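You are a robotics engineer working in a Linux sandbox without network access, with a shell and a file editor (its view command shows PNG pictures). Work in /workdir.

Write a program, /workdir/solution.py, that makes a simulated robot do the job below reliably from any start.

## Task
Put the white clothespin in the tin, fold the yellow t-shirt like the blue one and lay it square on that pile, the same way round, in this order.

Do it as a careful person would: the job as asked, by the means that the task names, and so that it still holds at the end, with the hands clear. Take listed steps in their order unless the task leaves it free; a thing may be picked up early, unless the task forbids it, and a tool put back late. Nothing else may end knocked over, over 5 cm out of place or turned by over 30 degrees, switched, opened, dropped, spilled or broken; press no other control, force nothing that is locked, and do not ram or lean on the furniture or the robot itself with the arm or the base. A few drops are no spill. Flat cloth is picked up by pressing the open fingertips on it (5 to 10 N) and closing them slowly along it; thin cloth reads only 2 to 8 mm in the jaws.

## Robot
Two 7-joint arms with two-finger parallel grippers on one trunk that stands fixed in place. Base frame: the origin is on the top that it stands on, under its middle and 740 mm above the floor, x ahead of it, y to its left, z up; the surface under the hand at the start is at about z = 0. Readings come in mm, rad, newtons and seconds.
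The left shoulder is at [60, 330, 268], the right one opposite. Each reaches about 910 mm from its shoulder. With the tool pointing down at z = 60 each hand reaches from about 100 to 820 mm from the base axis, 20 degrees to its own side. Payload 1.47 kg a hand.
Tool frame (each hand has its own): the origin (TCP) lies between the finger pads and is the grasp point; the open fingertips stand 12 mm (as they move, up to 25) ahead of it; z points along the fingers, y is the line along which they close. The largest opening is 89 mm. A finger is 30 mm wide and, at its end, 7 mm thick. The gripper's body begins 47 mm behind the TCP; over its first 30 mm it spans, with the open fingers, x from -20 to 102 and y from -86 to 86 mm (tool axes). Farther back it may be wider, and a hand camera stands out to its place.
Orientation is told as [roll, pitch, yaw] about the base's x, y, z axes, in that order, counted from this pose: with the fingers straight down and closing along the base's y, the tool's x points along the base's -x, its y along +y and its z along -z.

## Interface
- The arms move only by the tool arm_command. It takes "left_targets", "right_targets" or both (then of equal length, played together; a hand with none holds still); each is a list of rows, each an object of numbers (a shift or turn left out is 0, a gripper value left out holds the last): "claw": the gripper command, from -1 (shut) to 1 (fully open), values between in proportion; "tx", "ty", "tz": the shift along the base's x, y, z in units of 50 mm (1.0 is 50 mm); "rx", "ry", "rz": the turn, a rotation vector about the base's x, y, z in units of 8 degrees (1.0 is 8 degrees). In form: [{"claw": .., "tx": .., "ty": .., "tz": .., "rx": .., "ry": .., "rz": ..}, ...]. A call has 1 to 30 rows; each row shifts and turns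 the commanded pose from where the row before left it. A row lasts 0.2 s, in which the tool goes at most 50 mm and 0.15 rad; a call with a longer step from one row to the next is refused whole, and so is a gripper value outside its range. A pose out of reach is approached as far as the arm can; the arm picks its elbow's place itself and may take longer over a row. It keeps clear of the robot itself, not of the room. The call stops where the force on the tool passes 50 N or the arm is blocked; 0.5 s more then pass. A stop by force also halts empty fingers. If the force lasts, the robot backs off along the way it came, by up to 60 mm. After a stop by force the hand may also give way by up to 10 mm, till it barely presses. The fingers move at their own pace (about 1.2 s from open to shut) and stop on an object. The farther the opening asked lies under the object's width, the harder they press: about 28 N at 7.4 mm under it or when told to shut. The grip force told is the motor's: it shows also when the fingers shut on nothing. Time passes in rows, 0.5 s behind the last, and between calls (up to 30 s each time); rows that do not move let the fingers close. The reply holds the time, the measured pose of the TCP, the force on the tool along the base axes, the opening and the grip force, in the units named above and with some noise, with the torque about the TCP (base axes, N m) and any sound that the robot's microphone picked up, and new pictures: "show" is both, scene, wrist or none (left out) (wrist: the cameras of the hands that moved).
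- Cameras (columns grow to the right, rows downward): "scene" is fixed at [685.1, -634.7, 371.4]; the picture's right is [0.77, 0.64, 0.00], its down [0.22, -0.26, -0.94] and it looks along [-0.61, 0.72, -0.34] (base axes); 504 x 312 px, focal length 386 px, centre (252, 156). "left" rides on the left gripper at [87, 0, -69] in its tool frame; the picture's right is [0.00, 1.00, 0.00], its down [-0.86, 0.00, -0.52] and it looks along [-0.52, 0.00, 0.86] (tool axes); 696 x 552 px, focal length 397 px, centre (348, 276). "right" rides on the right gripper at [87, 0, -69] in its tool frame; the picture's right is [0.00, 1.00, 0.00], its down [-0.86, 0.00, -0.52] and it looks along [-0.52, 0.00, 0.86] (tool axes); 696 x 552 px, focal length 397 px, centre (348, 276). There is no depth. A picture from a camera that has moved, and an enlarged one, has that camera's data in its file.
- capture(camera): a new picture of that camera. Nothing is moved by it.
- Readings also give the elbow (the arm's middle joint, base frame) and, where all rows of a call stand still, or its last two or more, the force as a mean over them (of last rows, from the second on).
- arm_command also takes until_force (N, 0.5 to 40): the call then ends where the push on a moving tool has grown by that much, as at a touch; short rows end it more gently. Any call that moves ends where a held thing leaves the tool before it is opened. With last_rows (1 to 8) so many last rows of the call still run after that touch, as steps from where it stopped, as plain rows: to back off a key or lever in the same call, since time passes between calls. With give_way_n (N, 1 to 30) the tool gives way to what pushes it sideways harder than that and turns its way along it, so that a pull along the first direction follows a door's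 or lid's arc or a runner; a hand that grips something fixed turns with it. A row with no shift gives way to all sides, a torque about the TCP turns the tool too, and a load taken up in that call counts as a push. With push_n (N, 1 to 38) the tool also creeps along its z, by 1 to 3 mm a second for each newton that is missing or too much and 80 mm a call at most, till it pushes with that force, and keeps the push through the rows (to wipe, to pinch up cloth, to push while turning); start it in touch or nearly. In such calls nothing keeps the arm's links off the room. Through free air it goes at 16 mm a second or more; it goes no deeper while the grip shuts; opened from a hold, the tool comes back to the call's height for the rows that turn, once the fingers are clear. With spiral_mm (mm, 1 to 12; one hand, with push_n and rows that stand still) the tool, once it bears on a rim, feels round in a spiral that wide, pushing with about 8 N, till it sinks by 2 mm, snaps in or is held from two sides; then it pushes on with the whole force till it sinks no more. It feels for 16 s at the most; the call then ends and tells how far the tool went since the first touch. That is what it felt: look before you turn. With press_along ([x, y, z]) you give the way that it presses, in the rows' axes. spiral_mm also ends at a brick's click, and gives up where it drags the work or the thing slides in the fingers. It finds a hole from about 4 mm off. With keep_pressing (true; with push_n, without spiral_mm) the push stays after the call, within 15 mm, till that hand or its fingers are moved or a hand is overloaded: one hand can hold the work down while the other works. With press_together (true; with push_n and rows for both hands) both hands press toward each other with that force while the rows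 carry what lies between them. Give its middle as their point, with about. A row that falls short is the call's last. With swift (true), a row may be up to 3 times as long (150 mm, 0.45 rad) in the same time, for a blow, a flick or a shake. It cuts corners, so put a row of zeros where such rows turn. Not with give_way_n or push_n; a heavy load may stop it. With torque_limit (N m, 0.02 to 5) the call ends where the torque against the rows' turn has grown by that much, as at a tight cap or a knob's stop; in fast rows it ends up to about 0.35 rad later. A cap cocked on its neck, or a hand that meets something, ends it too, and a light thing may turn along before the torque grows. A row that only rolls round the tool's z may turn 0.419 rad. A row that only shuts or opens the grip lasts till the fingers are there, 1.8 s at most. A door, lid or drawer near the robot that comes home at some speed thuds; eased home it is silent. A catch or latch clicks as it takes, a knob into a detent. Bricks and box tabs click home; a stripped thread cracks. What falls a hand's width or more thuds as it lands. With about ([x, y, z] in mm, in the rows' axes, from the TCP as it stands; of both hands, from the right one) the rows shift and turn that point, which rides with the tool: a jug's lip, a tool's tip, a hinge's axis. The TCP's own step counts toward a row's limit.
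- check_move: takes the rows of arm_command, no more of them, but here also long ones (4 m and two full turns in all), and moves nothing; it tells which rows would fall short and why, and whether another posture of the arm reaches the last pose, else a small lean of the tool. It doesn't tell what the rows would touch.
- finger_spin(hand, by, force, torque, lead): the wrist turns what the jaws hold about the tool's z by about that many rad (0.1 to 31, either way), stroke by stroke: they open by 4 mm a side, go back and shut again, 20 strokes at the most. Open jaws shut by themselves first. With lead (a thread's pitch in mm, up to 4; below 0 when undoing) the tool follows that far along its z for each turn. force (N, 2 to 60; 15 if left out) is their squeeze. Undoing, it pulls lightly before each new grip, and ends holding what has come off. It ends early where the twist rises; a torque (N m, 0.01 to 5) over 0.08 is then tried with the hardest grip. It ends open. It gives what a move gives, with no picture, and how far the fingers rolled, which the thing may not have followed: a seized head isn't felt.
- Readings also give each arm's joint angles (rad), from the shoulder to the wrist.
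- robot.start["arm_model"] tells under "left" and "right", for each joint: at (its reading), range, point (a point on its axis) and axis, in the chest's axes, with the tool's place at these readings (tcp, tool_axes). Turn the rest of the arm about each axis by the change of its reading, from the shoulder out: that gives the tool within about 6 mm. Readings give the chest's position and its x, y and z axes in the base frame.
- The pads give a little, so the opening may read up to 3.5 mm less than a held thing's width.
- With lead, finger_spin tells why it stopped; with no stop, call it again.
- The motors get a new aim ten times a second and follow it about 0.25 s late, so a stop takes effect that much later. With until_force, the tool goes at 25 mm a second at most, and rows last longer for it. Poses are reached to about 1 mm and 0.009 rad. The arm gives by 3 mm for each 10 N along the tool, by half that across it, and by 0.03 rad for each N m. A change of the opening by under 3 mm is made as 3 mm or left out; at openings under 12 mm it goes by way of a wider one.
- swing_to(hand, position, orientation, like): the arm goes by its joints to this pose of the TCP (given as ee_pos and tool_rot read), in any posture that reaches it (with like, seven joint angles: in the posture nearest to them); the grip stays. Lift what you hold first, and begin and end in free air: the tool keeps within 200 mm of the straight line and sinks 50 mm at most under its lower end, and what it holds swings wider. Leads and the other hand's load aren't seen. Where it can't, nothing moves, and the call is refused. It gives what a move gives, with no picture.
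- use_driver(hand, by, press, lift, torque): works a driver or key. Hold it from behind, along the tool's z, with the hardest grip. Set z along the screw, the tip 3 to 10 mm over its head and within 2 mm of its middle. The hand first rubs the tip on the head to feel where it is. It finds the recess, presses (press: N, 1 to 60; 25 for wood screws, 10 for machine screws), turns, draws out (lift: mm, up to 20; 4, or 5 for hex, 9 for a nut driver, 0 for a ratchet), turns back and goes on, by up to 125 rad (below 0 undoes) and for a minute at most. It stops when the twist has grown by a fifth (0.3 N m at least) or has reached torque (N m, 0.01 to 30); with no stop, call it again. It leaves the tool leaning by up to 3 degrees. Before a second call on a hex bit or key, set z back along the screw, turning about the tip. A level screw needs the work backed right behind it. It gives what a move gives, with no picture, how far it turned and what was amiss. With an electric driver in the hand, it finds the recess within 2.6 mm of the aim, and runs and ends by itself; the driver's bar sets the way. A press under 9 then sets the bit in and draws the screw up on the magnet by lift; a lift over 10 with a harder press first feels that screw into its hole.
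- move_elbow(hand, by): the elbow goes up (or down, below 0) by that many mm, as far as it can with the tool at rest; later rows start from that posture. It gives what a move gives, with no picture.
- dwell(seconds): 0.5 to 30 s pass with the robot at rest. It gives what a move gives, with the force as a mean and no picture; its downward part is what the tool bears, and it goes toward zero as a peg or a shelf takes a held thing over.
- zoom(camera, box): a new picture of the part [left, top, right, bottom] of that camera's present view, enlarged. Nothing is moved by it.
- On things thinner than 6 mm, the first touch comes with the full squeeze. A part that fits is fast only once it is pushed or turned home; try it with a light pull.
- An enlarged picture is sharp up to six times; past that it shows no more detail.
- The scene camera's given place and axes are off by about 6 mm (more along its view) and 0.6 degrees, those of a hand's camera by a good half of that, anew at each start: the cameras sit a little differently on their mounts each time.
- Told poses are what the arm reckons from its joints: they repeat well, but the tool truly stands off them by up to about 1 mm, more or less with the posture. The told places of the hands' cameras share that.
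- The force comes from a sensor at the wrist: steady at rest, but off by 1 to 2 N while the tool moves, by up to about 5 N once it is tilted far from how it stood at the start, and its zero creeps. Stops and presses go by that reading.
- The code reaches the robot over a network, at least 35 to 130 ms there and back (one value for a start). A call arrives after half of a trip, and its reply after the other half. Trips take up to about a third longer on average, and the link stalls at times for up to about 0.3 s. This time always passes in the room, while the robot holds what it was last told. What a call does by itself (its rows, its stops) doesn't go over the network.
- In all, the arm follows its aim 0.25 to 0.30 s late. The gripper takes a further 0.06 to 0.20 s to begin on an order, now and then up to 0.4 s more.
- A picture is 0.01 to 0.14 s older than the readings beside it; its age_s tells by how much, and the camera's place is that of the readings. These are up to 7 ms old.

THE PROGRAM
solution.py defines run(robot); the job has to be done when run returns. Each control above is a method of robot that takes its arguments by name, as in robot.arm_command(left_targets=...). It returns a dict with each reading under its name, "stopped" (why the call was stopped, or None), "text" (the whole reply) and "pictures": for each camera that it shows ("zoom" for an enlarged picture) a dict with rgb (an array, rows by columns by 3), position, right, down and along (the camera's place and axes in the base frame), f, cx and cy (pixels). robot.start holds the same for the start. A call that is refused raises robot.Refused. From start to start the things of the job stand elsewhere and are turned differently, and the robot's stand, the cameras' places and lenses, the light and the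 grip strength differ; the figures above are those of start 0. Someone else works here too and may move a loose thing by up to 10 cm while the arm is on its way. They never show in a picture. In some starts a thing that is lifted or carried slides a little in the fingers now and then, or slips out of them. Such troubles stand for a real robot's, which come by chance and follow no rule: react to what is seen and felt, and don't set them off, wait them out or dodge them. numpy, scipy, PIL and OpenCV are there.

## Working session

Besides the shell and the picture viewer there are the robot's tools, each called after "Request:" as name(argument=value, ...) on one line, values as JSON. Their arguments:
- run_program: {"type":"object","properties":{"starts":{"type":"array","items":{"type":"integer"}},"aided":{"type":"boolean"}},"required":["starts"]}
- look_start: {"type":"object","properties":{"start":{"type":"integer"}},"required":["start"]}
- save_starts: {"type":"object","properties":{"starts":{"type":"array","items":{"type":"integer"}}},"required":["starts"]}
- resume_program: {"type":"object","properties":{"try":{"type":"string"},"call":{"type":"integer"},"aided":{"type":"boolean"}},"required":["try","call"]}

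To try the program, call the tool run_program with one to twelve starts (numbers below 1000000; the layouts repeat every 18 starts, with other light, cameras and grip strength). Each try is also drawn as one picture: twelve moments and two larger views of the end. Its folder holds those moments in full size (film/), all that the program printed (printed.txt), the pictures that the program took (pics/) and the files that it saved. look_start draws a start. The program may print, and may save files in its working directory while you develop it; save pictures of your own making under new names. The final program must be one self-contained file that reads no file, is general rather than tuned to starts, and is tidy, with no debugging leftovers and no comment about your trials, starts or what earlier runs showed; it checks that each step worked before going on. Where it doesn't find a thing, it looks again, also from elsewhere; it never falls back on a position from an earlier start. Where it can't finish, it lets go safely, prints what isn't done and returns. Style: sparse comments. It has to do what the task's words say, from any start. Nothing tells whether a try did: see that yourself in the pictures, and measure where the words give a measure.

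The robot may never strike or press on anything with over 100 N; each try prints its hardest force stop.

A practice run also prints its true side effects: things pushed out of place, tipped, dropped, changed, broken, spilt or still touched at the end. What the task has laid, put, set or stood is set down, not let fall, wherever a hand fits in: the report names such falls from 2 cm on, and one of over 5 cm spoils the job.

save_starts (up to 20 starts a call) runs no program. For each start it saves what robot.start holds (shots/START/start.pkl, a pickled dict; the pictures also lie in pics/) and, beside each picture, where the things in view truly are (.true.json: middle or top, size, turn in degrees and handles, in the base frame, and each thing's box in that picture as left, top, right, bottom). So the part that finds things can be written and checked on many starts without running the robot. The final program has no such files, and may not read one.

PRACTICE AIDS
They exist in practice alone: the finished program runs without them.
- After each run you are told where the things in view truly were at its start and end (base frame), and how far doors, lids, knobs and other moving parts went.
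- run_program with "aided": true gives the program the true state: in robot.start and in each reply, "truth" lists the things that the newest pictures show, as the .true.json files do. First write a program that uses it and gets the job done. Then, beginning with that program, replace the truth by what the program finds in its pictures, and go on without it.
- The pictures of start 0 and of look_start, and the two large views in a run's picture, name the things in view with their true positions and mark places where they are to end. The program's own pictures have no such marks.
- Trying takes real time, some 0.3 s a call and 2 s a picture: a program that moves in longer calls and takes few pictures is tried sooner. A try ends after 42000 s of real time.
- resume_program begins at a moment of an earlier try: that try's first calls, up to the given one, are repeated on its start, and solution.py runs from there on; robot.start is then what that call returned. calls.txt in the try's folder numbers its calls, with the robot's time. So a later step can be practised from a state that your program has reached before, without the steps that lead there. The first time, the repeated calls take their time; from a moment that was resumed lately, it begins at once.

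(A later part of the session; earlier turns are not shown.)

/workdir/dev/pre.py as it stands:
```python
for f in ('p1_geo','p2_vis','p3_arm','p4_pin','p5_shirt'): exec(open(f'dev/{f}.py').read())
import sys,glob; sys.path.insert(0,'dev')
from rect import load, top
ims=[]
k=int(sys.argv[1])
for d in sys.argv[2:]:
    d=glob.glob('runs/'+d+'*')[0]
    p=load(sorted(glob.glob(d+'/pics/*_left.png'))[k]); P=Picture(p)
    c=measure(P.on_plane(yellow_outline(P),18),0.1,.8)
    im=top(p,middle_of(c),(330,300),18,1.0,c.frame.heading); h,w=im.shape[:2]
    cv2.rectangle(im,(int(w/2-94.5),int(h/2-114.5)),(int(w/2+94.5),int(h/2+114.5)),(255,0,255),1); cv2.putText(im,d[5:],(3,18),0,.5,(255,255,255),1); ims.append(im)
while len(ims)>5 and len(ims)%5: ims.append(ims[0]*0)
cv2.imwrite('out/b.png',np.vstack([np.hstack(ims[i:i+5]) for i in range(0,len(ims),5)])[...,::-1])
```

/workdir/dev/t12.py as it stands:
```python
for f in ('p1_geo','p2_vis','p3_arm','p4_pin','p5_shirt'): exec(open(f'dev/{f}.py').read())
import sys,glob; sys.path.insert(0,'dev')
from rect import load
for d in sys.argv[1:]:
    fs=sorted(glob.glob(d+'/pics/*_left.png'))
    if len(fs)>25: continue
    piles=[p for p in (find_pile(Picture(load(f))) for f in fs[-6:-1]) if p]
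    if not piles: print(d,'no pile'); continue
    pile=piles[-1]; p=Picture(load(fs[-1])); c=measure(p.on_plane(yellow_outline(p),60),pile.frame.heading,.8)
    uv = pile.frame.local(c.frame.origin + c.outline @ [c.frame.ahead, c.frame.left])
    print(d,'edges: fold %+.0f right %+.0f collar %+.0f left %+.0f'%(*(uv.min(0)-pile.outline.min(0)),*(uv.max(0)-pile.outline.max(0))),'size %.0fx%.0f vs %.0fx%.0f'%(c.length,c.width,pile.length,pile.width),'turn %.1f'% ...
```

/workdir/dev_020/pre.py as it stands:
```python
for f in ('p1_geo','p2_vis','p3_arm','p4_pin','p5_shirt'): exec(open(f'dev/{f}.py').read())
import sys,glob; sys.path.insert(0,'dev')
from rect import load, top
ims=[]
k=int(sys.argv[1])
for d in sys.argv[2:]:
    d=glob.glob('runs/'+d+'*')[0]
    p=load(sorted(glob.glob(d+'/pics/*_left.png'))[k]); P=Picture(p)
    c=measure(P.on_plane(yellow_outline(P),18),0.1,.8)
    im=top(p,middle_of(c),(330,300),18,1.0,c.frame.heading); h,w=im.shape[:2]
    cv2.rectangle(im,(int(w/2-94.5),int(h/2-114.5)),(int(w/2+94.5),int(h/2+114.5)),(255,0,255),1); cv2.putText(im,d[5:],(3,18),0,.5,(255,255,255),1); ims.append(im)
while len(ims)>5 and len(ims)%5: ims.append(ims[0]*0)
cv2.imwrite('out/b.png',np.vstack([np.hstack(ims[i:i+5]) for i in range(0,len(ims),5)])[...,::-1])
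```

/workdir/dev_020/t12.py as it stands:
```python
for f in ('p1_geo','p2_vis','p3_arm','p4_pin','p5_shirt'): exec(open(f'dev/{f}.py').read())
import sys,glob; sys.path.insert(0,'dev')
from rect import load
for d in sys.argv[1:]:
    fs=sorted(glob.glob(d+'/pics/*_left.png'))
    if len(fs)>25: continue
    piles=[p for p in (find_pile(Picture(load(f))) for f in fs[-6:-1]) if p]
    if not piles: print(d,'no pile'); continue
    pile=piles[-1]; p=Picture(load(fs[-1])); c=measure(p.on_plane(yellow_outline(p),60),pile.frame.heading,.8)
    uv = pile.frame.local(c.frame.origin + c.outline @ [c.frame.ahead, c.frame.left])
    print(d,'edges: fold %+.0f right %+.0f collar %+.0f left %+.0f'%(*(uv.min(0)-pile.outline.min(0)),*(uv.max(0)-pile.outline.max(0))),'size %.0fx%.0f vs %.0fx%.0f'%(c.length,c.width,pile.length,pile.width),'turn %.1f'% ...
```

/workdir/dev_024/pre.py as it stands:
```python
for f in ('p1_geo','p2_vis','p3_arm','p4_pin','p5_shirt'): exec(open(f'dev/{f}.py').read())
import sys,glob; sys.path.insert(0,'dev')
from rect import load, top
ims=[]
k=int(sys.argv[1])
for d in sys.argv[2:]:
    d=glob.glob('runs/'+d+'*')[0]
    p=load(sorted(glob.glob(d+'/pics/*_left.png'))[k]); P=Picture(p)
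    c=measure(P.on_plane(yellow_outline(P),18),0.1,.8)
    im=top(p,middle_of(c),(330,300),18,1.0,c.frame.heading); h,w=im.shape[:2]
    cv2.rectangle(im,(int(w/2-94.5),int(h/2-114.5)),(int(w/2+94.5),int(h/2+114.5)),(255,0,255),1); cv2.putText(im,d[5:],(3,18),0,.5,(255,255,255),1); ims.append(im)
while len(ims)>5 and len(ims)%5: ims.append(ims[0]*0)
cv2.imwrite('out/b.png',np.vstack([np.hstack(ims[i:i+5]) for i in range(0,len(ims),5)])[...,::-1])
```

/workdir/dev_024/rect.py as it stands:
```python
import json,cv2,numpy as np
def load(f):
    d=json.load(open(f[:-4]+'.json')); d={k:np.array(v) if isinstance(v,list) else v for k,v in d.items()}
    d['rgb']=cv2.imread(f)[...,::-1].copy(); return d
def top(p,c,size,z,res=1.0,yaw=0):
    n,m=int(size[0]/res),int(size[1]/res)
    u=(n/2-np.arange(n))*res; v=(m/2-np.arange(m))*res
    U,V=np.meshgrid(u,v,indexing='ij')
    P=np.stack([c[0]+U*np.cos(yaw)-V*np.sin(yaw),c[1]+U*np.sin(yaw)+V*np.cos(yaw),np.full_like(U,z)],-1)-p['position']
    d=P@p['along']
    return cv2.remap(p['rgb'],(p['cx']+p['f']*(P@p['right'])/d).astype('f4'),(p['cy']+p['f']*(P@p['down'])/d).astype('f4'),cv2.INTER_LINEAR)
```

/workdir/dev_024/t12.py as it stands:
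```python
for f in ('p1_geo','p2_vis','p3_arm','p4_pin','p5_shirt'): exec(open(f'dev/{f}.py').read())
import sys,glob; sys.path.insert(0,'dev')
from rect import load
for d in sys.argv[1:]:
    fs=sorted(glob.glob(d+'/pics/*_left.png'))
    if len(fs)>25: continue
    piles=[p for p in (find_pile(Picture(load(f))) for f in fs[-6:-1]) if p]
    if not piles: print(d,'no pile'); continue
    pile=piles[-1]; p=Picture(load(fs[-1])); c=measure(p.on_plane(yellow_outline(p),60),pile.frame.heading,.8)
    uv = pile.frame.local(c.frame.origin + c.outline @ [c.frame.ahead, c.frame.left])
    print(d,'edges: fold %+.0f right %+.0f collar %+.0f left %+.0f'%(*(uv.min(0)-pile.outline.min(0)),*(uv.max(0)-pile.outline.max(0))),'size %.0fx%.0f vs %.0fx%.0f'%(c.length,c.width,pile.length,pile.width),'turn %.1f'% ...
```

Request:
run_program(starts=[198,199,200,201,202,203,204,205,206,207,208,212])

```text
start 198: the program ran to its end; ended at 229 s after 127 calls; force stops 0; side effects: none; picture: runs/025_start198/film.png
truly, at the start (base frame, mm): white clothespin middle [358.0, -301.0, 8.0], turned 19.0 degrees; yellow t-shirt middle [416.0, -39.0, 2.0], its own corners (two of the hem, then the upper outer ends) [[166.0, 98.0, 2.0], [206.0, -233.0, 2.0], [561.0, -276.0, 3.0], [499.0, 225.0, 3.0]], the middle of its top edge [617.0, -15.0, 2.0], 100% lying open; folded blue t-shirt middle [467.0, 365.0, 31.0], turned -95.0 degrees; folded green t-shirt middle [465.0, 364.0, 10.0], turned -98.0 degrees; red tin middle [224.0, 244.0, 18.0], turned -75.0 degrees; spout cup middle [235.0, -378.0, 14.0], turned -90.0 degrees; drinking disc middle [375.0, -443.0, 11.0], turned -90.0 degrees; pump cover middle [220.0, -452.0, 15.0], turned -90.0 degrees
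truly, at the end (base frame, mm): white clothespin middle [215.0, 240.0, 12.0], turned 104.0 degrees; tin top [224.0, 244.0, 4.0], turned -75.0 degrees; yellow t-shirt middle [453.0, 368.0, 56.0], its own corners (two of the hem, then the upper outer ends) [[542.0, 392.0, 44.0], [525.0, 347.0, 47.0], [500.0, 374.0, 56.0], [498.0, 299.0, 47.0]], the middle of its top edge [566.0, 359.0, 43.0], 26% lying open; folded blue t-shirt middle [467.0, 365.0, 31.0], turned -95.0 degrees; drinking disc middle [375.0, -443.0, 11.0], turned -90.0 degrees; spout cup middle [235.0, -378.0, 14.0], turned -90.0 degrees; folded green t-shirt middle [465.0, 364.0, 10.0], turned -98.0 degrees; pump cover middle [220.0, -452.0, 15.0], turned -90.0 degrees; pink clothespin middle [246.0, 260.0, 12.0], turned -72.0 degrees; pump motor middle [225.0, -515.0, 11.0], turned -90.0 degrees; red tin middle [224.0, 244.0, 18.0], turned -75.0 degrees; fountain bowl middle [310.0, -650.0, 30.0], turned -90.0 degrees

start 199: the program ran to its end; ended at 211 s after 120 calls; force stops 0; side effects: none; picture: runs/025_start199/film.png
truly, at the start (base frame, mm): white clothespin middle [113.0, -159.0, 8.0], turned -128.0 degrees; tin top [211.0, 384.0, 4.0], turned -76.0 degrees; yellow t-shirt middle [366.0, 11.0, 2.0], its own corners (two of the hem, then the upper outer ends) [[116.0, 148.0, 2.0], [156.0, -183.0, 2.0], [511.0, -226.0, 3.0], [449.0, 275.0, 3.0]], the middle of its top edge [567.0, 35.0, 2.0], 100% lying open; folded blue t-shirt middle [453.0, 408.0, 31.0], turned -102.0 degrees; folded green t-shirt middle [451.0, 408.0, 10.0], turned -104.0 degrees; pink clothespin middle [234.0, 400.0, 12.0], turned -73.0 degrees; red tin middle [211.0, 384.0, 18.0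], turned -76.0 degrees; drinking disc middle [325.0, -393.0, 11.0], turned -90.0 degrees; spout cup middle [185.0, -328.0, 14.0], turned -90.0 degrees
truly, at the end (base frame, mm): white clothespin middle [205.0, 377.0, 12.0], turned -76.0 degrees; tin top [211.0, 384.0, 4.0], turned -76.0 degrees; yellow t-shirt middle [443.0, 411.0, 54.0], its own corners (two of the hem, then the upper outer ends) [[536.0, 402.0, 56.0], [534.0, 371.0, 46.0], [470.0, 360.0, 65.0], [489.0, 416.0, 52.0]], the middle of its top edge [551.0, 396.0, 49.0], 27% lying open; folded blue t-shirt middle [453.0, 408.0, 31.0], turned -102.0 degrees; drinking disc middle [325.0, -393.0, 11.0], turned -90.0 degrees; pink clothespin middle [234.0, 400.0, 12.0], turned -73.0 degrees; red tin middle [211.0, 384.0, 18.0], turned -76.0 degrees; spout cup middle [185.0, -328.0, 14.0], turned -90.0 degrees; pump cover middle [170.0, -402.0, 15.0], turned -90.0 degrees; pump motor middle [175.0, -465.0, 11.0], turned -90.0 degrees; fountain bowl middle [260.0, -600.0, 30.0], turned -90.0 degrees; fountain leaflet middle [553.0, -650.0, 133.0], turned -90.0 degrees

start 200: the program ran to its end; ended at 212 s after 111 calls; force stops 0; side effects: none; picture: runs/025_start200/film.png
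truly, at the start (base frame, mm): white clothespin middle [119.0, 121.0, 8.0], turned -5.0 degrees; yellow t-shirt middle [416.0, 261.0, 2.0], its own corners (two of the hem, then the upper outer ends) [[166.0, 398.0, 2.0], [207.0, 67.0, 2.0], [561.0, 24.0, 3.0], [500.0, 525.0, 3.0]], the middle of its top edge [618.0, 285.0, 2.0], 100% lying open; folded blue t-shirt middle [455.0, 662.0, 31.0], turned -82.0 degrees; folded green t-shirt middle [455.0, 671.0, 10.0], turned -84.0 degrees; drinking disc middle [375.0, -143.0, 11.0], turned -90.0 degrees; spout cup middle [235.0, -78.0, 14.0], turned -90.0 degrees; pump cover middle [220.0, -152.0, 15.0], turned -90.0 degrees; red tin middle [117.0, 619.0, 18.0], turned -117.0 degrees; pump motor middle [225.0, -215.0, 11.0], turned -90.0 degrees
truly, at the end (base frame, mm): white clothespin middle [109.0, 619.0, 12.0], turned -117.0 degrees; tin top [117.0, 619.0, 4.0], turned -117.0 degrees; yellow t-shirt middle [444.0, 663.0, 54.0], its own corners (two of the hem, then the upper outer ends) [[530.0, 687.0, 62.0], [540.0, 663.0, 50.0], [495.0, 676.0, 65.0], [472.0, 696.0, 53.0]], the middle of its top edge [552.0, 687.0, 51.0], 25% lying open; fountain bowl middle [310.0, -350.0, 30.0], turned -90.0 degrees; filter holder middle [375.0, -560.0, 11.0], turned -65.0 degrees; foam sleeve middle [225.0, -563.0, 13.0], turned -90.0 degrees; pump motor middle [225.0, -215.0, 11.0], turned -90.0 degrees; drinking disc middle [375.0, -143.0, 11.0], turned -90.0 degrees; folded blue t-shirt middle [455.0, 662.0, 31.0], turned -82.0 degrees; pump cover middle [220.0, -152.0, 15.0], turned -90.0 degrees; charcoal cartridge middle [225.0, -642.0, 8.0], turned -90.0 degrees; folded green t-shirt middle [455.0, 671.0, 10.0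], turned -84.0 degrees; pink clothespin middle [146.0, 615.0, 12.0], turned -113.0 degrees

start 201: the program ran to its end; ended at 217 s after 111 calls; force stops 0; side effects: none; picture: runs/025_start201/film.png
truly, at the start (base frame, mm): white clothespin middle [106.0, 104.0, 8.0], turned 3.0 degrees; tin top [134.0, 611.0, 4.0], turned -105.0 degrees; yellow t-shirt middle [416.0, 261.0, 2.0], its own corners (two of the hem, then the upper outer ends) [[166.0, 398.0, 2.0], [207.0, 67.0, 2.0], [561.0, 24.0, 3.0], [500.0, 525.0, 3.0]], the middle of its top edge [618.0, 285.0, 2.0], 100% lying open; drinking disc middle [375.0, -143.0, 11.0], turned -90.0 degrees; spout cup middle [235.0, -78.0, 14.0], turned -90.0 degrees; folded blue t-shirt middle [448.0, 676.0, 31.0], turned -89.0 degrees; folded green t-shirt middle [447.0, 679.0, 10.0], turned -91.0 degrees; pump cover middle [220.0, -152.0, 15.0], turned -90.0 degrees; pump motor middle [225.0, -215.0, 11.0], turned -90.0 degrees; red tin middle [134.0, 611.0, 18.0], turned -105.0 degrees
truly, at the end (base frame, mm): white clothespin middle [124.0, 612.0, 12.0], turned -106.0 degrees; tin top [134.0, 611.0, 4.0], turned -105.0 degrees; yellow t-shirt middle [436.0, 677.0, 54.0], its own corners (two of the hem, then the upper outer ends) [[530.0, 690.0, 52.0], [534.0, 662.0, 54.0], [488.0, 729.0, 50.0], [479.0, 655.0, 56.0]], the middle of its top edge [544.0, 686.0, 46.0], 26% lying open; fountain bowl middle [310.0, -350.0, 30.0], turned -90.0 degrees; fountain leaflet middle [604.0, -400.0, 133.0], turned -90.0 degrees; filter holder middle [375.0, -560.0, 11.0], turned -65.0 degrees; foam sleeve middle [225.0, -563.0, 13.0], turned -90.0 degrees; pump motor middle [225.0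, -215.0, 11.0], turned -90.0 degrees; drinking disc middle [375.0, -143.0, 11.0], turned -90.0 degrees; pump cover middle [220.0, -152.0, 15.0], turned -90.0 degrees; folded blue t-shirt middle [448.0, 676.0, 31.0], turned -89.0 degrees; charcoal cartridge middle [225.0, -642.0, 8.0], turned -90.0 degrees; pink clothespin middle [162.0, 614.0, 12.0], turned -102.0 degrees; folded green t-shirt middle [447.0, 679.0, 10.0], turned -91.0 degrees; red tin middle [134.0, 611.0, 18.0], turned -105.0 degrees

start 202: the program ran to its end; ended at 200 s after 114 calls; force stops 0; side effects: none; picture: runs/025_start202/film.png
truly, at the start (base frame, mm): white clothespin middle [226.0, -291.0, 8.0], turned 0.0 degrees; tin top [223.0, 279.0, 4.0], turned -112.0 degrees; yellow t-shirt middle [416.0, -39.0, 2.0], its own corners (two of the hem, then the upper outer ends) [[166.0, 98.0, 2.0], [206.0, -233.0, 2.0], [561.0, -276.0, 3.0], [499.0, 225.0, 3.0]], the middle of its top edge [617.0, -15.0, 2.0], 100% lying open; folded blue t-shirt middle [480.0, 376.0, 31.0], turned -85.0 degrees; pink clothespin middle [250.0, 278.0, 12.0], turned -109.0 degrees; folded green t-shirt middle [480.0, 382.0, 10.0], turned -87.0 degrees; spout cup middle [235.0, -378.0, 14.0], turned -90.0 degrees; drinking disc middle [375.0, -443.0, 11.0], turned -90.0 degrees; red tin middle [223.0, 279.0, 18.0], turned -112.0 degrees; pump cover middle [220.0, -452.0, 15.0], turned -90.0 degrees
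truly, at the end (base frame, mm): white clothespin middle [213.0, 282.0, 12.0], turned -110.0 degrees; tin top [223.0, 279.0, 4.0], turned -112.0 degrees; yellow t-shirt middle [471.0, 375.0, 54.0], its own corners (two of the hem, then the upper outer ends) [[565.0, 422.0, 49.0], [572.0, 376.0, 54.0], [519.0, 356.0, 51.0], [497.0, 411.0, 62.0]], the middle of its top edge [578.0, 393.0, 50.0], 26% lying open; folded blue t-shirt middle [480.0, 376.0, 31.0], turned -85.0 degrees; drinking disc middle [375.0, -443.0, 11.0], turned -90.0 degrees; spout cup middle [235.0, -378.0, 14.0], turned -90.0 degrees; folded green t-shirt middle [480.0, 382.0, 10.0], turned -87.0 degrees; pump cover middle [220.0, -452.0, 15.0], turned -90.0 degrees; pink clothespin middle [251.0, 278.0, 12.0], turned -109.0 degrees; red tin middle [223.0, 279.0, 18.0], turned -112.0 degrees; pump motor middle [225.0, -515.0, 11.0], turned -90.0 degrees; fountain bowl middle [310.0, -650.0, 30.0], turned -90.0 degrees

start 203: the program ran to its end; ended at 208 s after 113 calls; force stops 0; side effects: none; picture: runs/025_start203/film.png
truly, at the start (base frame, mm): white clothespin middle [45.0, 98.0, 8.0], turned -93.0 degrees; tin top [118.0, 599.0, 4.0], turned -90.0 degrees; yellow t-shirt middle [416.0, 261.0, 2.0], its own corners (two of the hem, then the upper outer ends) [[166.0, 398.0, 2.0], [207.0, 67.0, 2.0], [561.0, 24.0, 3.0], [500.0, 525.0, 3.0]], the middle of its top edge [618.0, 285.0, 2.0], 100% lying open; spout cup middle [235.0, -78.0, 14.0], turned -90.0 degrees; drinking disc middle [375.0, -143.0, 11.0], turned -90.0 degrees; folded blue t-shirt middle [488.0, 653.0, 31.0], turned -99.0 degrees; folded green t-shirt middle [486.0, 652.0, 10.0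], turned -102.0 degrees; pump cover middle [220.0, -152.0, 15.0], turned -90.0 degrees; red tin middle [118.0, 599.0, 18.0], turned -90.0 degrees; pump motor middle [225.0, -215.0, 11.0], turned -90.0 degrees
truly, at the end (base frame, mm): white clothespin middle [109.0, 603.0, 12.0], turned 89.0 degrees; tin top [118.0, 599.0, 4.0], turned -90.0 degrees; yellow t-shirt middle [482.0, 654.0, 53.0], its own corners (two of the hem, then the upper outer ends) [[579.0, 664.0, 49.0], [574.0, 616.0, 48.0], [535.0, 710.0, 51.0], [530.0, 649.0, 52.0]], the middle of its top edge [590.0, 652.0, 44.0], 27% lying open; fountain bowl middle [310.0, -350.0, 30.0], turned -90.0 degrees; filter holder middle [375.0, -560.0, 11.0], turned -65.0 degrees; foam sleeve middle [225.0, -563.0, 13.0], turned -90.0 degrees; pump motor middle [225.0, -215.0, 11.0], turned -90.0 degrees; drinking disc middle [375.0, -143.0, 11.0], turned -90.0 degrees; folded blue t-shirt middle [488.0, 653.0, 31.0], turned -99.0 degrees; pump cover middle [220.0, -152.0, 15.0], turned -90.0 degrees; charcoal cartridge middle [225.0, -642.0, 8.0], turned -90.0 degrees; folded green t-shirt middle [486.0, 652.0, 10.0], turned -102.0 degrees; pink clothespin middle [144.0, 608.0, 12.0], turned -87.0 degrees; red tin middle [118.0, 599.0, 18.0], turned -90.0 degrees

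start 204: the program ran to its end; ended at 194 s after 118 calls; force stops 0; side effects: none; picture: runs/025_start204/film.png
truly, at the start (base frame, mm): white clothespin middle [116.0, -228.0, 8.0], turned 18.0 degrees; yellow t-shirt middle [416.0, -39.0, 2.0], its own corners (two of the hem, then the upper outer ends) [[166.0, 98.0, 2.0], [206.0, -233.0, 2.0], [561.0, -276.0, 3.0], [499.0, 225.0, 3.0]], the middle of its top edge [617.0, -15.0, 2.0], 100% lying open; folded blue t-shirt middle [474.0, 380.0, 31.0], turned -88.0 degrees; folded green t-shirt middle [473.0, 384.0, 10.0], turned -91.0 degrees; spout cup middle [235.0, -378.0, 14.0], turned -90.0 degrees; drinking disc middle [375.0, -443.0, 11.0], turned -90.0 degrees; red tin middle [234.0, 327.0, 18.0], turned -57.0 degrees; pump cover middle [220.0, -452.0, 15.0], turned -90.0 degrees
truly, at the end (base frame, mm): white clothespin middle [225.0, 321.0, 12.0], turned -57.0 degrees; tin top [234.0, 327.0, 4.0], turned -57.0 degrees; yellow t-shirt middle [470.0, 383.0, 54.0], its own corners (two of the hem, then the upper outer ends) [[554.0, 410.0, 50.0], [577.0, 340.0, 46.0], [512.0, 385.0, 56.0], [523.0, 419.0, 60.0]], the middle of its top edge [580.0, 391.0, 43.0], 28% lying open; folded blue t-shirt middle [474.0, 380.0, 31.0], turned -88.0 degrees; drinking disc middle [375.0, -443.0, 11.0], turned -90.0 degrees; spout cup middle [235.0, -378.0, 14.0], turned -90.0 degrees; pink clothespin middle [250.0, 350.0, 12.0], turned -54.0 degrees; folded green t-shirt middle [473.0, 384.0, 10.0], turned -91.0 degrees; pump cover middle [220.0, -452.0, 15.0], turned -90.0 degrees; red tin middle [234.0, 327.0, 18.0], turned -57.0 degrees; pump motor middle [225.0, -515.0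, 11.0], turned -90.0 degrees; fountain bowl middle [310.0, -650.0, 30.0], turned -90.0 degrees

start 205: the program ran to its end; ended at 202 s after 123 calls; force stops 0; side effects: none; picture: runs/025_start205/film.png
truly, at the start (base frame, mm): white clothespin middle [323.0, -314.0, 8.0], turned 24.0 degrees; yellow t-shirt middle [366.0, -89.0, 2.0], its own corners (two of the hem, then the upper outer ends) [[116.0, 48.0, 2.0], [157.0, -283.0, 2.0], [511.0, -326.0, 3.0], [449.0, 175.0, 3.0]], the middle of its top edge [567.0, -65.0, 2.0], 100% lying open; drinking disc middle [325.0, -493.0, 11.0], turned -90.0 degrees; folded blue t-shirt middle [406.0, 299.0, 31.0], turned -75.0 degrees; spout cup middle [185.0, -428.0, 14.0], turned -90.0 degrees; folded green t-shirt middle [405.0, 308.0, 10.0], turned -78.0 degrees; pump cover middle [170.0, -502.0, 15.0], turned -90.0 degrees; fountain leaflet middle [554.0, -750.0, 133.0], turned -90.0 degrees; pump motor middle [175.0, -565.0, 11.0], turned -90.0 degrees
truly, at the end (base frame, mm): white clothespin middle [55.0, 161.0, 12.0], turned 109.0 degrees; tin top [62.0, 167.0, 4.0], turned -71.0 degrees; yellow t-shirt middle [399.0, 295.0, 53.0], its own corners (two of the hem, then the upper outer ends) [[480.0, 373.0, 48.0], [501.0, 303.0, 57.0], [462.0, 243.0, 51.0], [442.0, 282.0, 55.0]], the middle of its top edge [499.0, 330.0, 45.0], 28% lying open; folded blue t-shirt middle [406.0, 300.0, 31.0], turned -75.0 degrees; folded green t-shirt middle [405.0, 308.0, 10.0], turned -78.0 degrees; drinking disc middle [325.0, -493.0, 11.0], turned -90.0 degrees; spout cup middle [185.0, -428.0, 14.0], turned -90.0 degrees; pump cover middle [170.0, -502.0, 15.0], turned -90.0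 degrees; pump motor middle [175.0, -565.0, 11.0], turned -90.0 degrees; fountain bowl middle [260.0, -700.0, 30.0], turned -90.0 degrees

start 206: the program ran to its end; ended at 204 s after 123 calls; force stops 0; side effects: none; picture: runs/025_start206/film.png
truly, at the start (base frame, mm): white clothespin middle [93.0, -205.0, 8.0], turned -176.0 degrees; tin top [192.0, 470.0, 4.0], turned -72.0 degrees; yellow t-shirt middle [414.0, 74.0, 2.0], its own corners (two of the hem, then the upper outer ends) [[166.0, 215.0, 2.0], [202.0, -116.0, 2.0], [555.0, -164.0, 3.0], [500.0, 337.0, 3.0]], the middle of its top edge [616.0, 96.0, 2.0], 100% lying open; folded blue t-shirt middle [472.0, 470.0, 31.0], turned -94.0 degrees; folded green t-shirt middle [470.0, 469.0, 10.0], turned -97.0 degrees; red tin middle [192.0, 470.0, 18.0], turned -72.0 degrees; spout cup middle [235.0, -278.0, 14.0], turned -90.0 degrees; drinking disc middle [375.0, -343.0, 11.0], turned -90.0 degrees
truly, at the end (base frame, mm): white clothespin middle [184.0, 468.0, 12.0], turned -71.0 degrees; tin top [192.0, 470.0, 4.0], turned -72.0 degrees; yellow t-shirt middle [461.0, 474.0, 54.0], its own corners (two of the hem, then the upper outer ends) [[553.0, 511.0, 48.0], [560.0, 430.0, 46.0], [511.0, 493.0, 52.0], [498.0, 512.0, 51.0]], the middle of its top edge [570.0, 470.0, 43.0], 28% lying open; drinking disc middle [375.0, -343.0, 11.0], turned -90.0 degrees; folded blue t-shirt middle [472.0, 470.0, 31.0], turned -94.0 degrees; pump motor middle [225.0, -415.0, 11.0], turned -90.0 degrees; pump cover middle [220.0, -352.0, 15.0], turned -90.0 degrees; fountain bowl middle [310.0, -550.0, 30.0], turned -90.0 degrees; spout cup middle [235.0, -278.0, 14.0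], turned -90.0 degrees; pink clothespin middle [214.0, 488.0, 12.0], turned -69.0 degrees; red tin middle [192.0, 470.0, 18.0], turned -72.0 degrees

start 207: the program ran to its end; ended at 207 s after 114 calls; force stops 0; side effects: none; picture: runs/025_start207/film.png
truly, at the start (base frame, mm): white clothespin middle [333.0, -267.0, 8.0], turned -17.0 degrees; yellow t-shirt middle [416.0, -39.0, 2.0], its own corners (two of the hem, then the upper outer ends) [[166.0, 98.0, 2.0], [206.0, -233.0, 2.0], [561.0, -276.0, 3.0], [499.0, 225.0, 3.0]], the middle of its top edge [617.0, -15.0, 2.0], 100% lying open; folded blue t-shirt middle [522.0, 342.0, 31.0], turned -75.0 degrees; pink clothespin middle [341.0, 335.0, 12.0], turned -81.0 degrees; red tin middle [316.0, 323.0, 18.0], turned -84.0 degrees; folded green t-shirt middle [520.0, 352.0, 10.0], turned -78.0 degrees; spout cup middle [235.0, -378.0, 14.0], turned -90.0 degrees; drinking disc middle [375.0, -443.0, 11.0], turned -90.0 degrees; pump cover middle [220.0, -452.0, 15.0], turned -90.0 degrees
truly, at the end (base frame, mm): white clothespin middle [309.0, 322.0, 12.0], turned -84.0 degrees; tin top [316.0, 323.0, 4.0], turned -84.0 degrees; yellow t-shirt middle [515.0, 340.0, 53.0], its own corners (two of the hem, then the upper outer ends) [[602.0, 394.0, 50.0], [617.0, 347.0, 50.0], [567.0, 318.0, 51.0], [546.0, 372.0, 65.0]], the middle of its top edge [614.0, 375.0, 44.0], 27% lying open; pink clothespin middle [342.0, 336.0, 12.0], turned -81.0 degrees; drinking disc middle [375.0, -443.0, 11.0], turned -90.0 degrees; red tin middle [316.0, 323.0, 18.0], turned -84.0 degrees; spout cup middle [235.0, -378.0, 14.0], turned -90.0 degrees; pump cover middle [220.0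, -452.0, 15.0], turned -90.0 degrees; folded blue t-shirt middle [521.0, 345.0, 31.0], turned -76.0 degrees; folded green t-shirt middle [520.0, 352.0, 10.0], turned -78.0 degrees; pump motor middle [225.0, -515.0, 11.0], turned -90.0 degrees; fountain bowl middle [310.0, -650.0, 30.0], turned -90.0 degrees

start 208: the program ran to its end; ended at 196 s after 108 calls; force stops 0; side effects: none; picture: runs/025_start208/film.png
truly, at the start (base frame, mm): white clothespin middle [348.0, 58.0, 8.0], turned -2.0 degrees; yellow t-shirt middle [416.0, 261.0, 2.0], its own corners (two of the hem, then the upper outer ends) [[166.0, 398.0, 2.0], [207.0, 67.0, 2.0], [561.0, 24.0, 3.0], [500.0, 525.0, 3.0]], the middle of its top edge [618.0, 285.0, 2.0], 100% lying open; drinking disc middle [375.0, -143.0, 11.0], turned -90.0 degrees; folded blue t-shirt middle [486.0, 644.0, 31.0], turned -74.0 degrees; folded green t-shirt middle [485.0, 652.0, 10.0], turned -77.0 degrees; pink clothespin middle [165.0, 594.0, 12.0], turned -122.0 degrees; red tin middle [138.0, 601.0, 18.0], turned -125.0 degrees
truly, at the end (base frame, mm): white clothespin middle [131.0, 607.0, 12.0], turned 56.0 degrees; tin top [138.0, 601.0, 4.0], turned -125.0 degrees; yellow t-shirt middle [478.0, 646.0, 53.0], its own corners (two of the hem, then the upper outer ends) [[563.0, 692.0, 52.0], [580.0, 653.0, 50.0], [493.0, 710.0, 51.0], [534.0, 662.0, 51.0]], the middle of its top edge [580.0, 678.0, 47.0], 26% lying open; fountain bowl middle [310.0, -350.0, 30.0], turned -90.0 degrees; fountain leaflet middle [604.0, -400.0, 133.0], turned -90.0 degrees; filter holder middle [375.0, -560.0, 11.0], turned -65.0 degrees; foam sleeve middle [225.0, -563.0, 13.0],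 turned -90.0 degrees; pump motor middle [225.0, -215.0, 11.0], turned -90.0 degrees; drinking disc middle [375.0, -143.0, 11.0], turned -90.0 degrees; folded blue t-shirt middle [486.0, 644.0, 31.0], turned -74.0 degrees; pink clothespin middle [165.0, 594.0, 12.0], turned -122.0 degrees; pump cover middle [220.0, -152.0, 15.0], turned -90.0 degrees; charcoal cartridge middle [225.0, -642.0, 8.0], turned -90.0 degrees; folded green t-shirt middle [485.0, 652.0, 10.0], turned -77.0 degrees; red tin middle [138.0, 601.0, 18.0], turned -125.0 degrees

start 212: the program ran to its end; ended at 209 s after 122 calls; force stops 0; side effects: none; picture: runs/025_start212/film.png
truly, at the start (base frame, mm): white clothespin middle [65.0, -178.0, 8.0], turned -2.0 degrees; yellow t-shirt middle [366.0, 11.0, 2.0], its own corners (two of the hem, then the upper outer ends) [[116.0, 148.0, 2.0], [157.0, -183.0, 2.0], [511.0, -226.0, 3.0], [449.0, 275.0, 3.0]], the middle of its top edge [567.0, 35.0, 2.0], 100% lying open; folded blue t-shirt middle [488.0, 399.0, 31.0], turned -93.0 degrees; folded green t-shirt middle [486.0, 399.0, 10.0], turned -95.0 degrees; red tin middle [244.0, 398.0, 18.0], turned -117.0 degrees
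truly, at the end (base frame, mm): white clothespin middle [236.0, 403.0, 12.0], turned 64.0 degrees; tin top [244.0, 398.0, 4.0], turned -117.0 degrees; yellow t-shirt middle [477.0, 402.0, 54.0], its own corners (two of the hem, then the upper outer ends) [[575.0, 422.0, 47.0], [574.0, 363.0, 47.0], [520.0, 395.0, 65.0], [524.0, 444.0, 50.0]], the middle of its top edge [581.0, 403.0, 43.0], 27% lying open; drinking disc middle [325.0, -393.0, 11.0], turned -90.0 degrees; pink clothespin middle [271.0, 395.0, 12.0], turned -114.0 degrees; folded blue t-shirt middle [488.0, 399.0, 31.0], turned -93.0 degrees; red tin middle [244.0, 398.0, 18.0], turned -117.0 degrees; folded green t-shirt middle [486.0, 399.0, 10.0], turned -95.0 degrees; spout cup middle [185.0, -328.0, 14.0], turned -90.0 degrees; pump cover middle [170.0, -402.0, 15.0], turned -90.0 degrees; pump motor middle [175.0, -465.0, 11.0], turned -90.0 degrees; fountain bowl middle [260.0, -600.0, 30.0], turned -90.0 degrees; fountain leaflet middle [554.0, -650.0, 133.0], turned -90.0 degrees
```

```bash
cd /workdir; python3 dev/t12.py runs/025*; python3 dev/pre.py -1 025_start198 025_start199 025_start200 025_start201 025_start202 025_start203 025_start204 025_start205 025_start206 025_start207 025_start208 025_start212; for d in runs/025*; do echo $d $(cat $d/printed.txt | wc -c); done; cp solution.py dev/solution_025.py
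```

```text
runs/025_start198 edges: fold -6 right -7 collar +5 left +1 size 221x172 vs 211x171 turn 0.3 fill 0.86
runs/025_start199 edges: fold -6 right -7 collar +1 left +6 size 219x171 vs 212x171 turn -1.1 fill 0.87
runs/025_start200 edges: fold -6 right +2 collar +5 left -0 size 222x165 vs 212x171 turn 0.4 fill 0.84
runs/025_start201 edges: fold -10 right -6 collar +1 left +6 size 229x179 vs 219x178 turn -2.6 fill 0.86
runs/025_start202 edges: fold -0 right -5 collar +5 left +8 size 221x180 vs 219x178 turn 2.4 fill 0.85
runs/025_start203 edges: fold -0 right -5 collar +11 left +11 size 225x181 vs 216x175 turn 4.0 fill 0.87
runs/025_start204 edges: fold +0 right -8 collar +15 left +16 size 227x183 vs 214x174 turn 2.8 fill 0.82
runs/025_start205 edges: fold -2 right -11 collar +6 left +15 size 221x189 vs 213x172 turn 0.6 fill 0.86
runs/025_start206 edges: fold -7 right -5 collar +2 left +9 size 221x186 vs 213x173 turn 1.4 fill 0.89
runs/025_start207 edges: fold -2 right -7 collar +9 left +13 size 226x178 vs 215x174 turn 1.7 fill 0.83
runs/025_start208 edges: fold -2 right +3 collar +7 left +13 size 223x172 vs 215x174 turn 1.8 fill 0.86
runs/025_start212 edges: fold -8 right -14 collar -2 left +13 size 225x189 vs 220x177 turn -3.0 fill 0.83
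runs/025_start198 0
runs/025_start199 0
runs/025_start200 0
runs/025_start201 0
runs/025_start202 0
runs/025_start203 0
runs/025_start204 0
runs/025_start205 0
runs/025_start206 0
runs/025_start207 0
runs/025_start208 0
runs/025_start212 0
```

View /workdir/out/b.png

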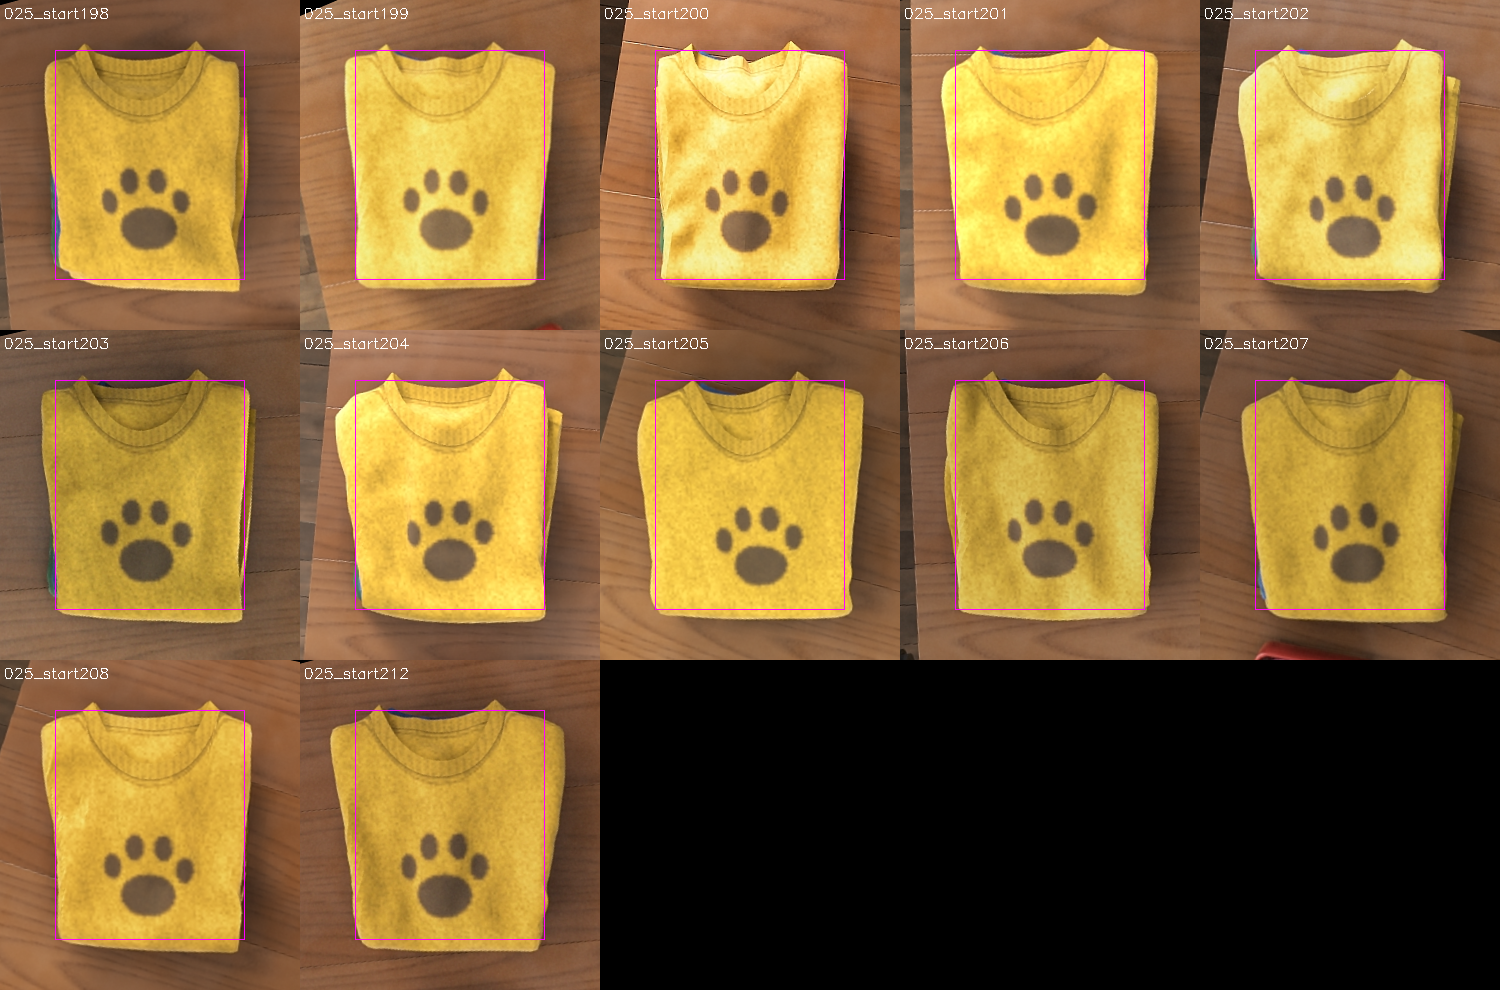

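```bash
cd /workdir; python3 dev/t12.py runs/023*; cat dev/t15.py; python3 dev/t15.py runs/023* 2>&1 | cut -c1-220 | tail -15; python3 - <<'E'
import json,glob
for f in glob.glob('/workdir/shots/1000/*.true.json')[:1]+glob.glob('/workdir/shots/1000/pics/*.true.json')[:1]:
    d=json.load(open(f))
    L=d if isinstance(d,list) else d.get('things',d)
    for t in (L if isinstance(L,list) else L.values()):
        if 'shirt' in json.dumps(t)[:80]: print(json.dumps(t)[:700])
E
```

```text
runs/023_start108 edges: fold -4 right -9 collar +8 left +10 size 228x190 vs 217x176 turn 1.0 fill 0.87
runs/023_start110 edges: fold -1 right -17 collar +8 left +13 size 226x203 vs 218x177 turn 2.4 fill 0.88
runs/023_start111 edges: fold -7 right -20 collar -0 left +15 size 229x201 vs 221x180 turn -2.4 fill 0.85
runs/023_start112 edges: fold -4 right -16 collar +6 left +6 size 226x186 vs 215x174 turn -1.7 fill 0.85
runs/023_start113 edges: fold -3 right -11 collar +4 left +18 size 223x188 vs 217x176 turn 0.9 fill 0.86
runs/023_start115 edges: fold -1 right -11 collar +5 left +11 size 223x192 vs 217x175 turn 0.5 fill 0.86
runs/023_start117 edges: fold -2 right -8 collar +13 left +18 size 230x195 vs 216x175 turn 1.9 fill 0.87
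runs/023_start119 edges: fold -4 right -16 collar +1 left +16 size 217x194 vs 213x172 turn -0.5 fill 0.86
runs/023_start122 edges: fold -3 right -10 collar +7 left +19 size 222x192 vs 213x173 turn 2.6 fill 0.85
runs/023_start124 edges: fold -8 right -23 collar +6 left +20 size 230x201 vs 217x176 turn -0.6 fill 0.83
runs/023_start125 edges: fold -6 right -13 collar +4 left +14 size 222x191 vs 213x173 turn 0.0 fill 0.88
exec(open('dev/p1_geo.py').read())
import sys,ast,re
np.set_printoptions(linewidth=200)
for d in sys.argv[1:]:
    Y=None; print(d)
    for l in open(d+'/log.txt'):
        if l.startswith('   T') and 'yellow' in l: Y=ast.literal_eval(l[5:])
        m=re.search(r'see_cloth Cloth\(F\((-?\d+),(-?\d+),(-?\d+)\) (\d+)x(\d+) v (\S+)',l)
        if m and Y and int(m[5])<205:
            F=Frame((int(m[1]),int(m[2])),math.radians(int(m[3])))
            extra=[v for k,v in Y.items() if k not in('name','centre','corners','top_z','own_corners')]
            print('  ',m[4],m[5],m[6],'own',[(*F.local(np.array(c)).round().astype(int).tolist(),int(c[2])) for c in Y['own_corners']],[F.local(np.array(e)).round().astype(int).tolist() if isinstance(e,list) else e for e in extra])
print(Y)
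   447 169 -92..91) own [(3, 14, 2), (9, 2, 2), (339, 33, 1), (342, -10, 5)] [0.49, [430, -4]]
   225 189 -103..103) own [(193, 26, 18), (195, -24, 16), (158, 39, 9), (161, -17, 12)] [0.28, [211, -8]]
   223 186 -103..102) own [(192, 26, 18), (194, -24, 16), (157, 39, 9), (160, -17, 12)] [0.28, [210, -8]]
   223 192 -105..104) own [(198, 34, 50), (200, -36, 49), (160, 37, 51), (160, -21, 52)] [0.29, [210, 1]]
runs/023_start124
   446 170 -90..92) own [(10, 5, 2), (15, 1, 2), (353, 57, 1), (349, -11, 5)] [0.49, [434, -7]]
   229 194 -108..107) own [(198, 33, 19), (198, -11, 13), (179, 31, 16), (163, -22, 13)] [0.29, [218, -2]]
   227 191 -107..106) own [(196, 34, 19), (196, -10, 13), (177, 33, 16), (161, -21, 13)] [0.29, [217, 0]]
   228 199 -110..111) own [(200, 46, 55), (198, -30, 51), (179, 17, 47), (166, -22, 54)] [0.3, [217, 4]]
runs/023_start125
   444 174 -88..99) own [(9, 7, 2), (11, -7, 2), (345, 57, 4), (325, 88, 1)] [0.49, [431, 12]]
   226 189 -104..99) own [(200, 37, 7), (194, -13, 18), (156, 27, 12), (148, 55, 9)] [0.28, [213, 4]]
   225 187 -103..99) own [(198, 37, 7), (192, -12, 18), (154, 27, 12), (146, 55, 9)] [0.28, [211, 4]]
   223 192 -104..102) own [(198, 41, 48), (199, -18, 50), (157, 24, 49), (147, 57, 51)] [0.29, [212, 6]]
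{'name': 'yellow t-shirt', 'centre': [483.0, 663.0, 53.0], 'corners': [[570.0, 548.0, 42.0], [588.0, 756.0, 53.0], [390.0, 750.0, 47.0], [382.0, 579.0, 66.0]], 'top_z': 71.0, 'own_corners': [[580.0, 695.0, 48.0], [578.0,
{"name": "yellow t-shirt", "centre": [416.0, 261.0, 2.0], "corners": [[207.0, 67.0, 2.0], [561.0, 24.0, 3.0], [500.0, 525.0, 3.0], [166.0, 398.0, 2.0]], "top_z": 8.0, "own_corners": [[166.0, 398.0, 2.0], [207.0, 67.0, 2.0], [561.0, 24.0, 3.0], [500.0, 525.0, 3.0]], "lies_open": 1.0, "neck": [618.0, 285.0, 2.0], "box": [108, 139, 301, 221]}
{"name": "folded blue t-shirt", "centre": [486.0, 644.0, 31.0], "size": [189.0, 229.0, 21.0], "yaw": -74.0, "tilt": 0, "foot_top_z": [21.0, 42.0], "box": [0, 186, 125, 244]}
{"name": "folded green t-shirt", "centre": [485.0, 652.0, 10.0], "size": [189.0, 229.0, 21.0], "yaw": -77.0, "tilt": 0, "foot_top_z": [-2.0, 22.0], "box": [0, 209, 127, 258]}
```

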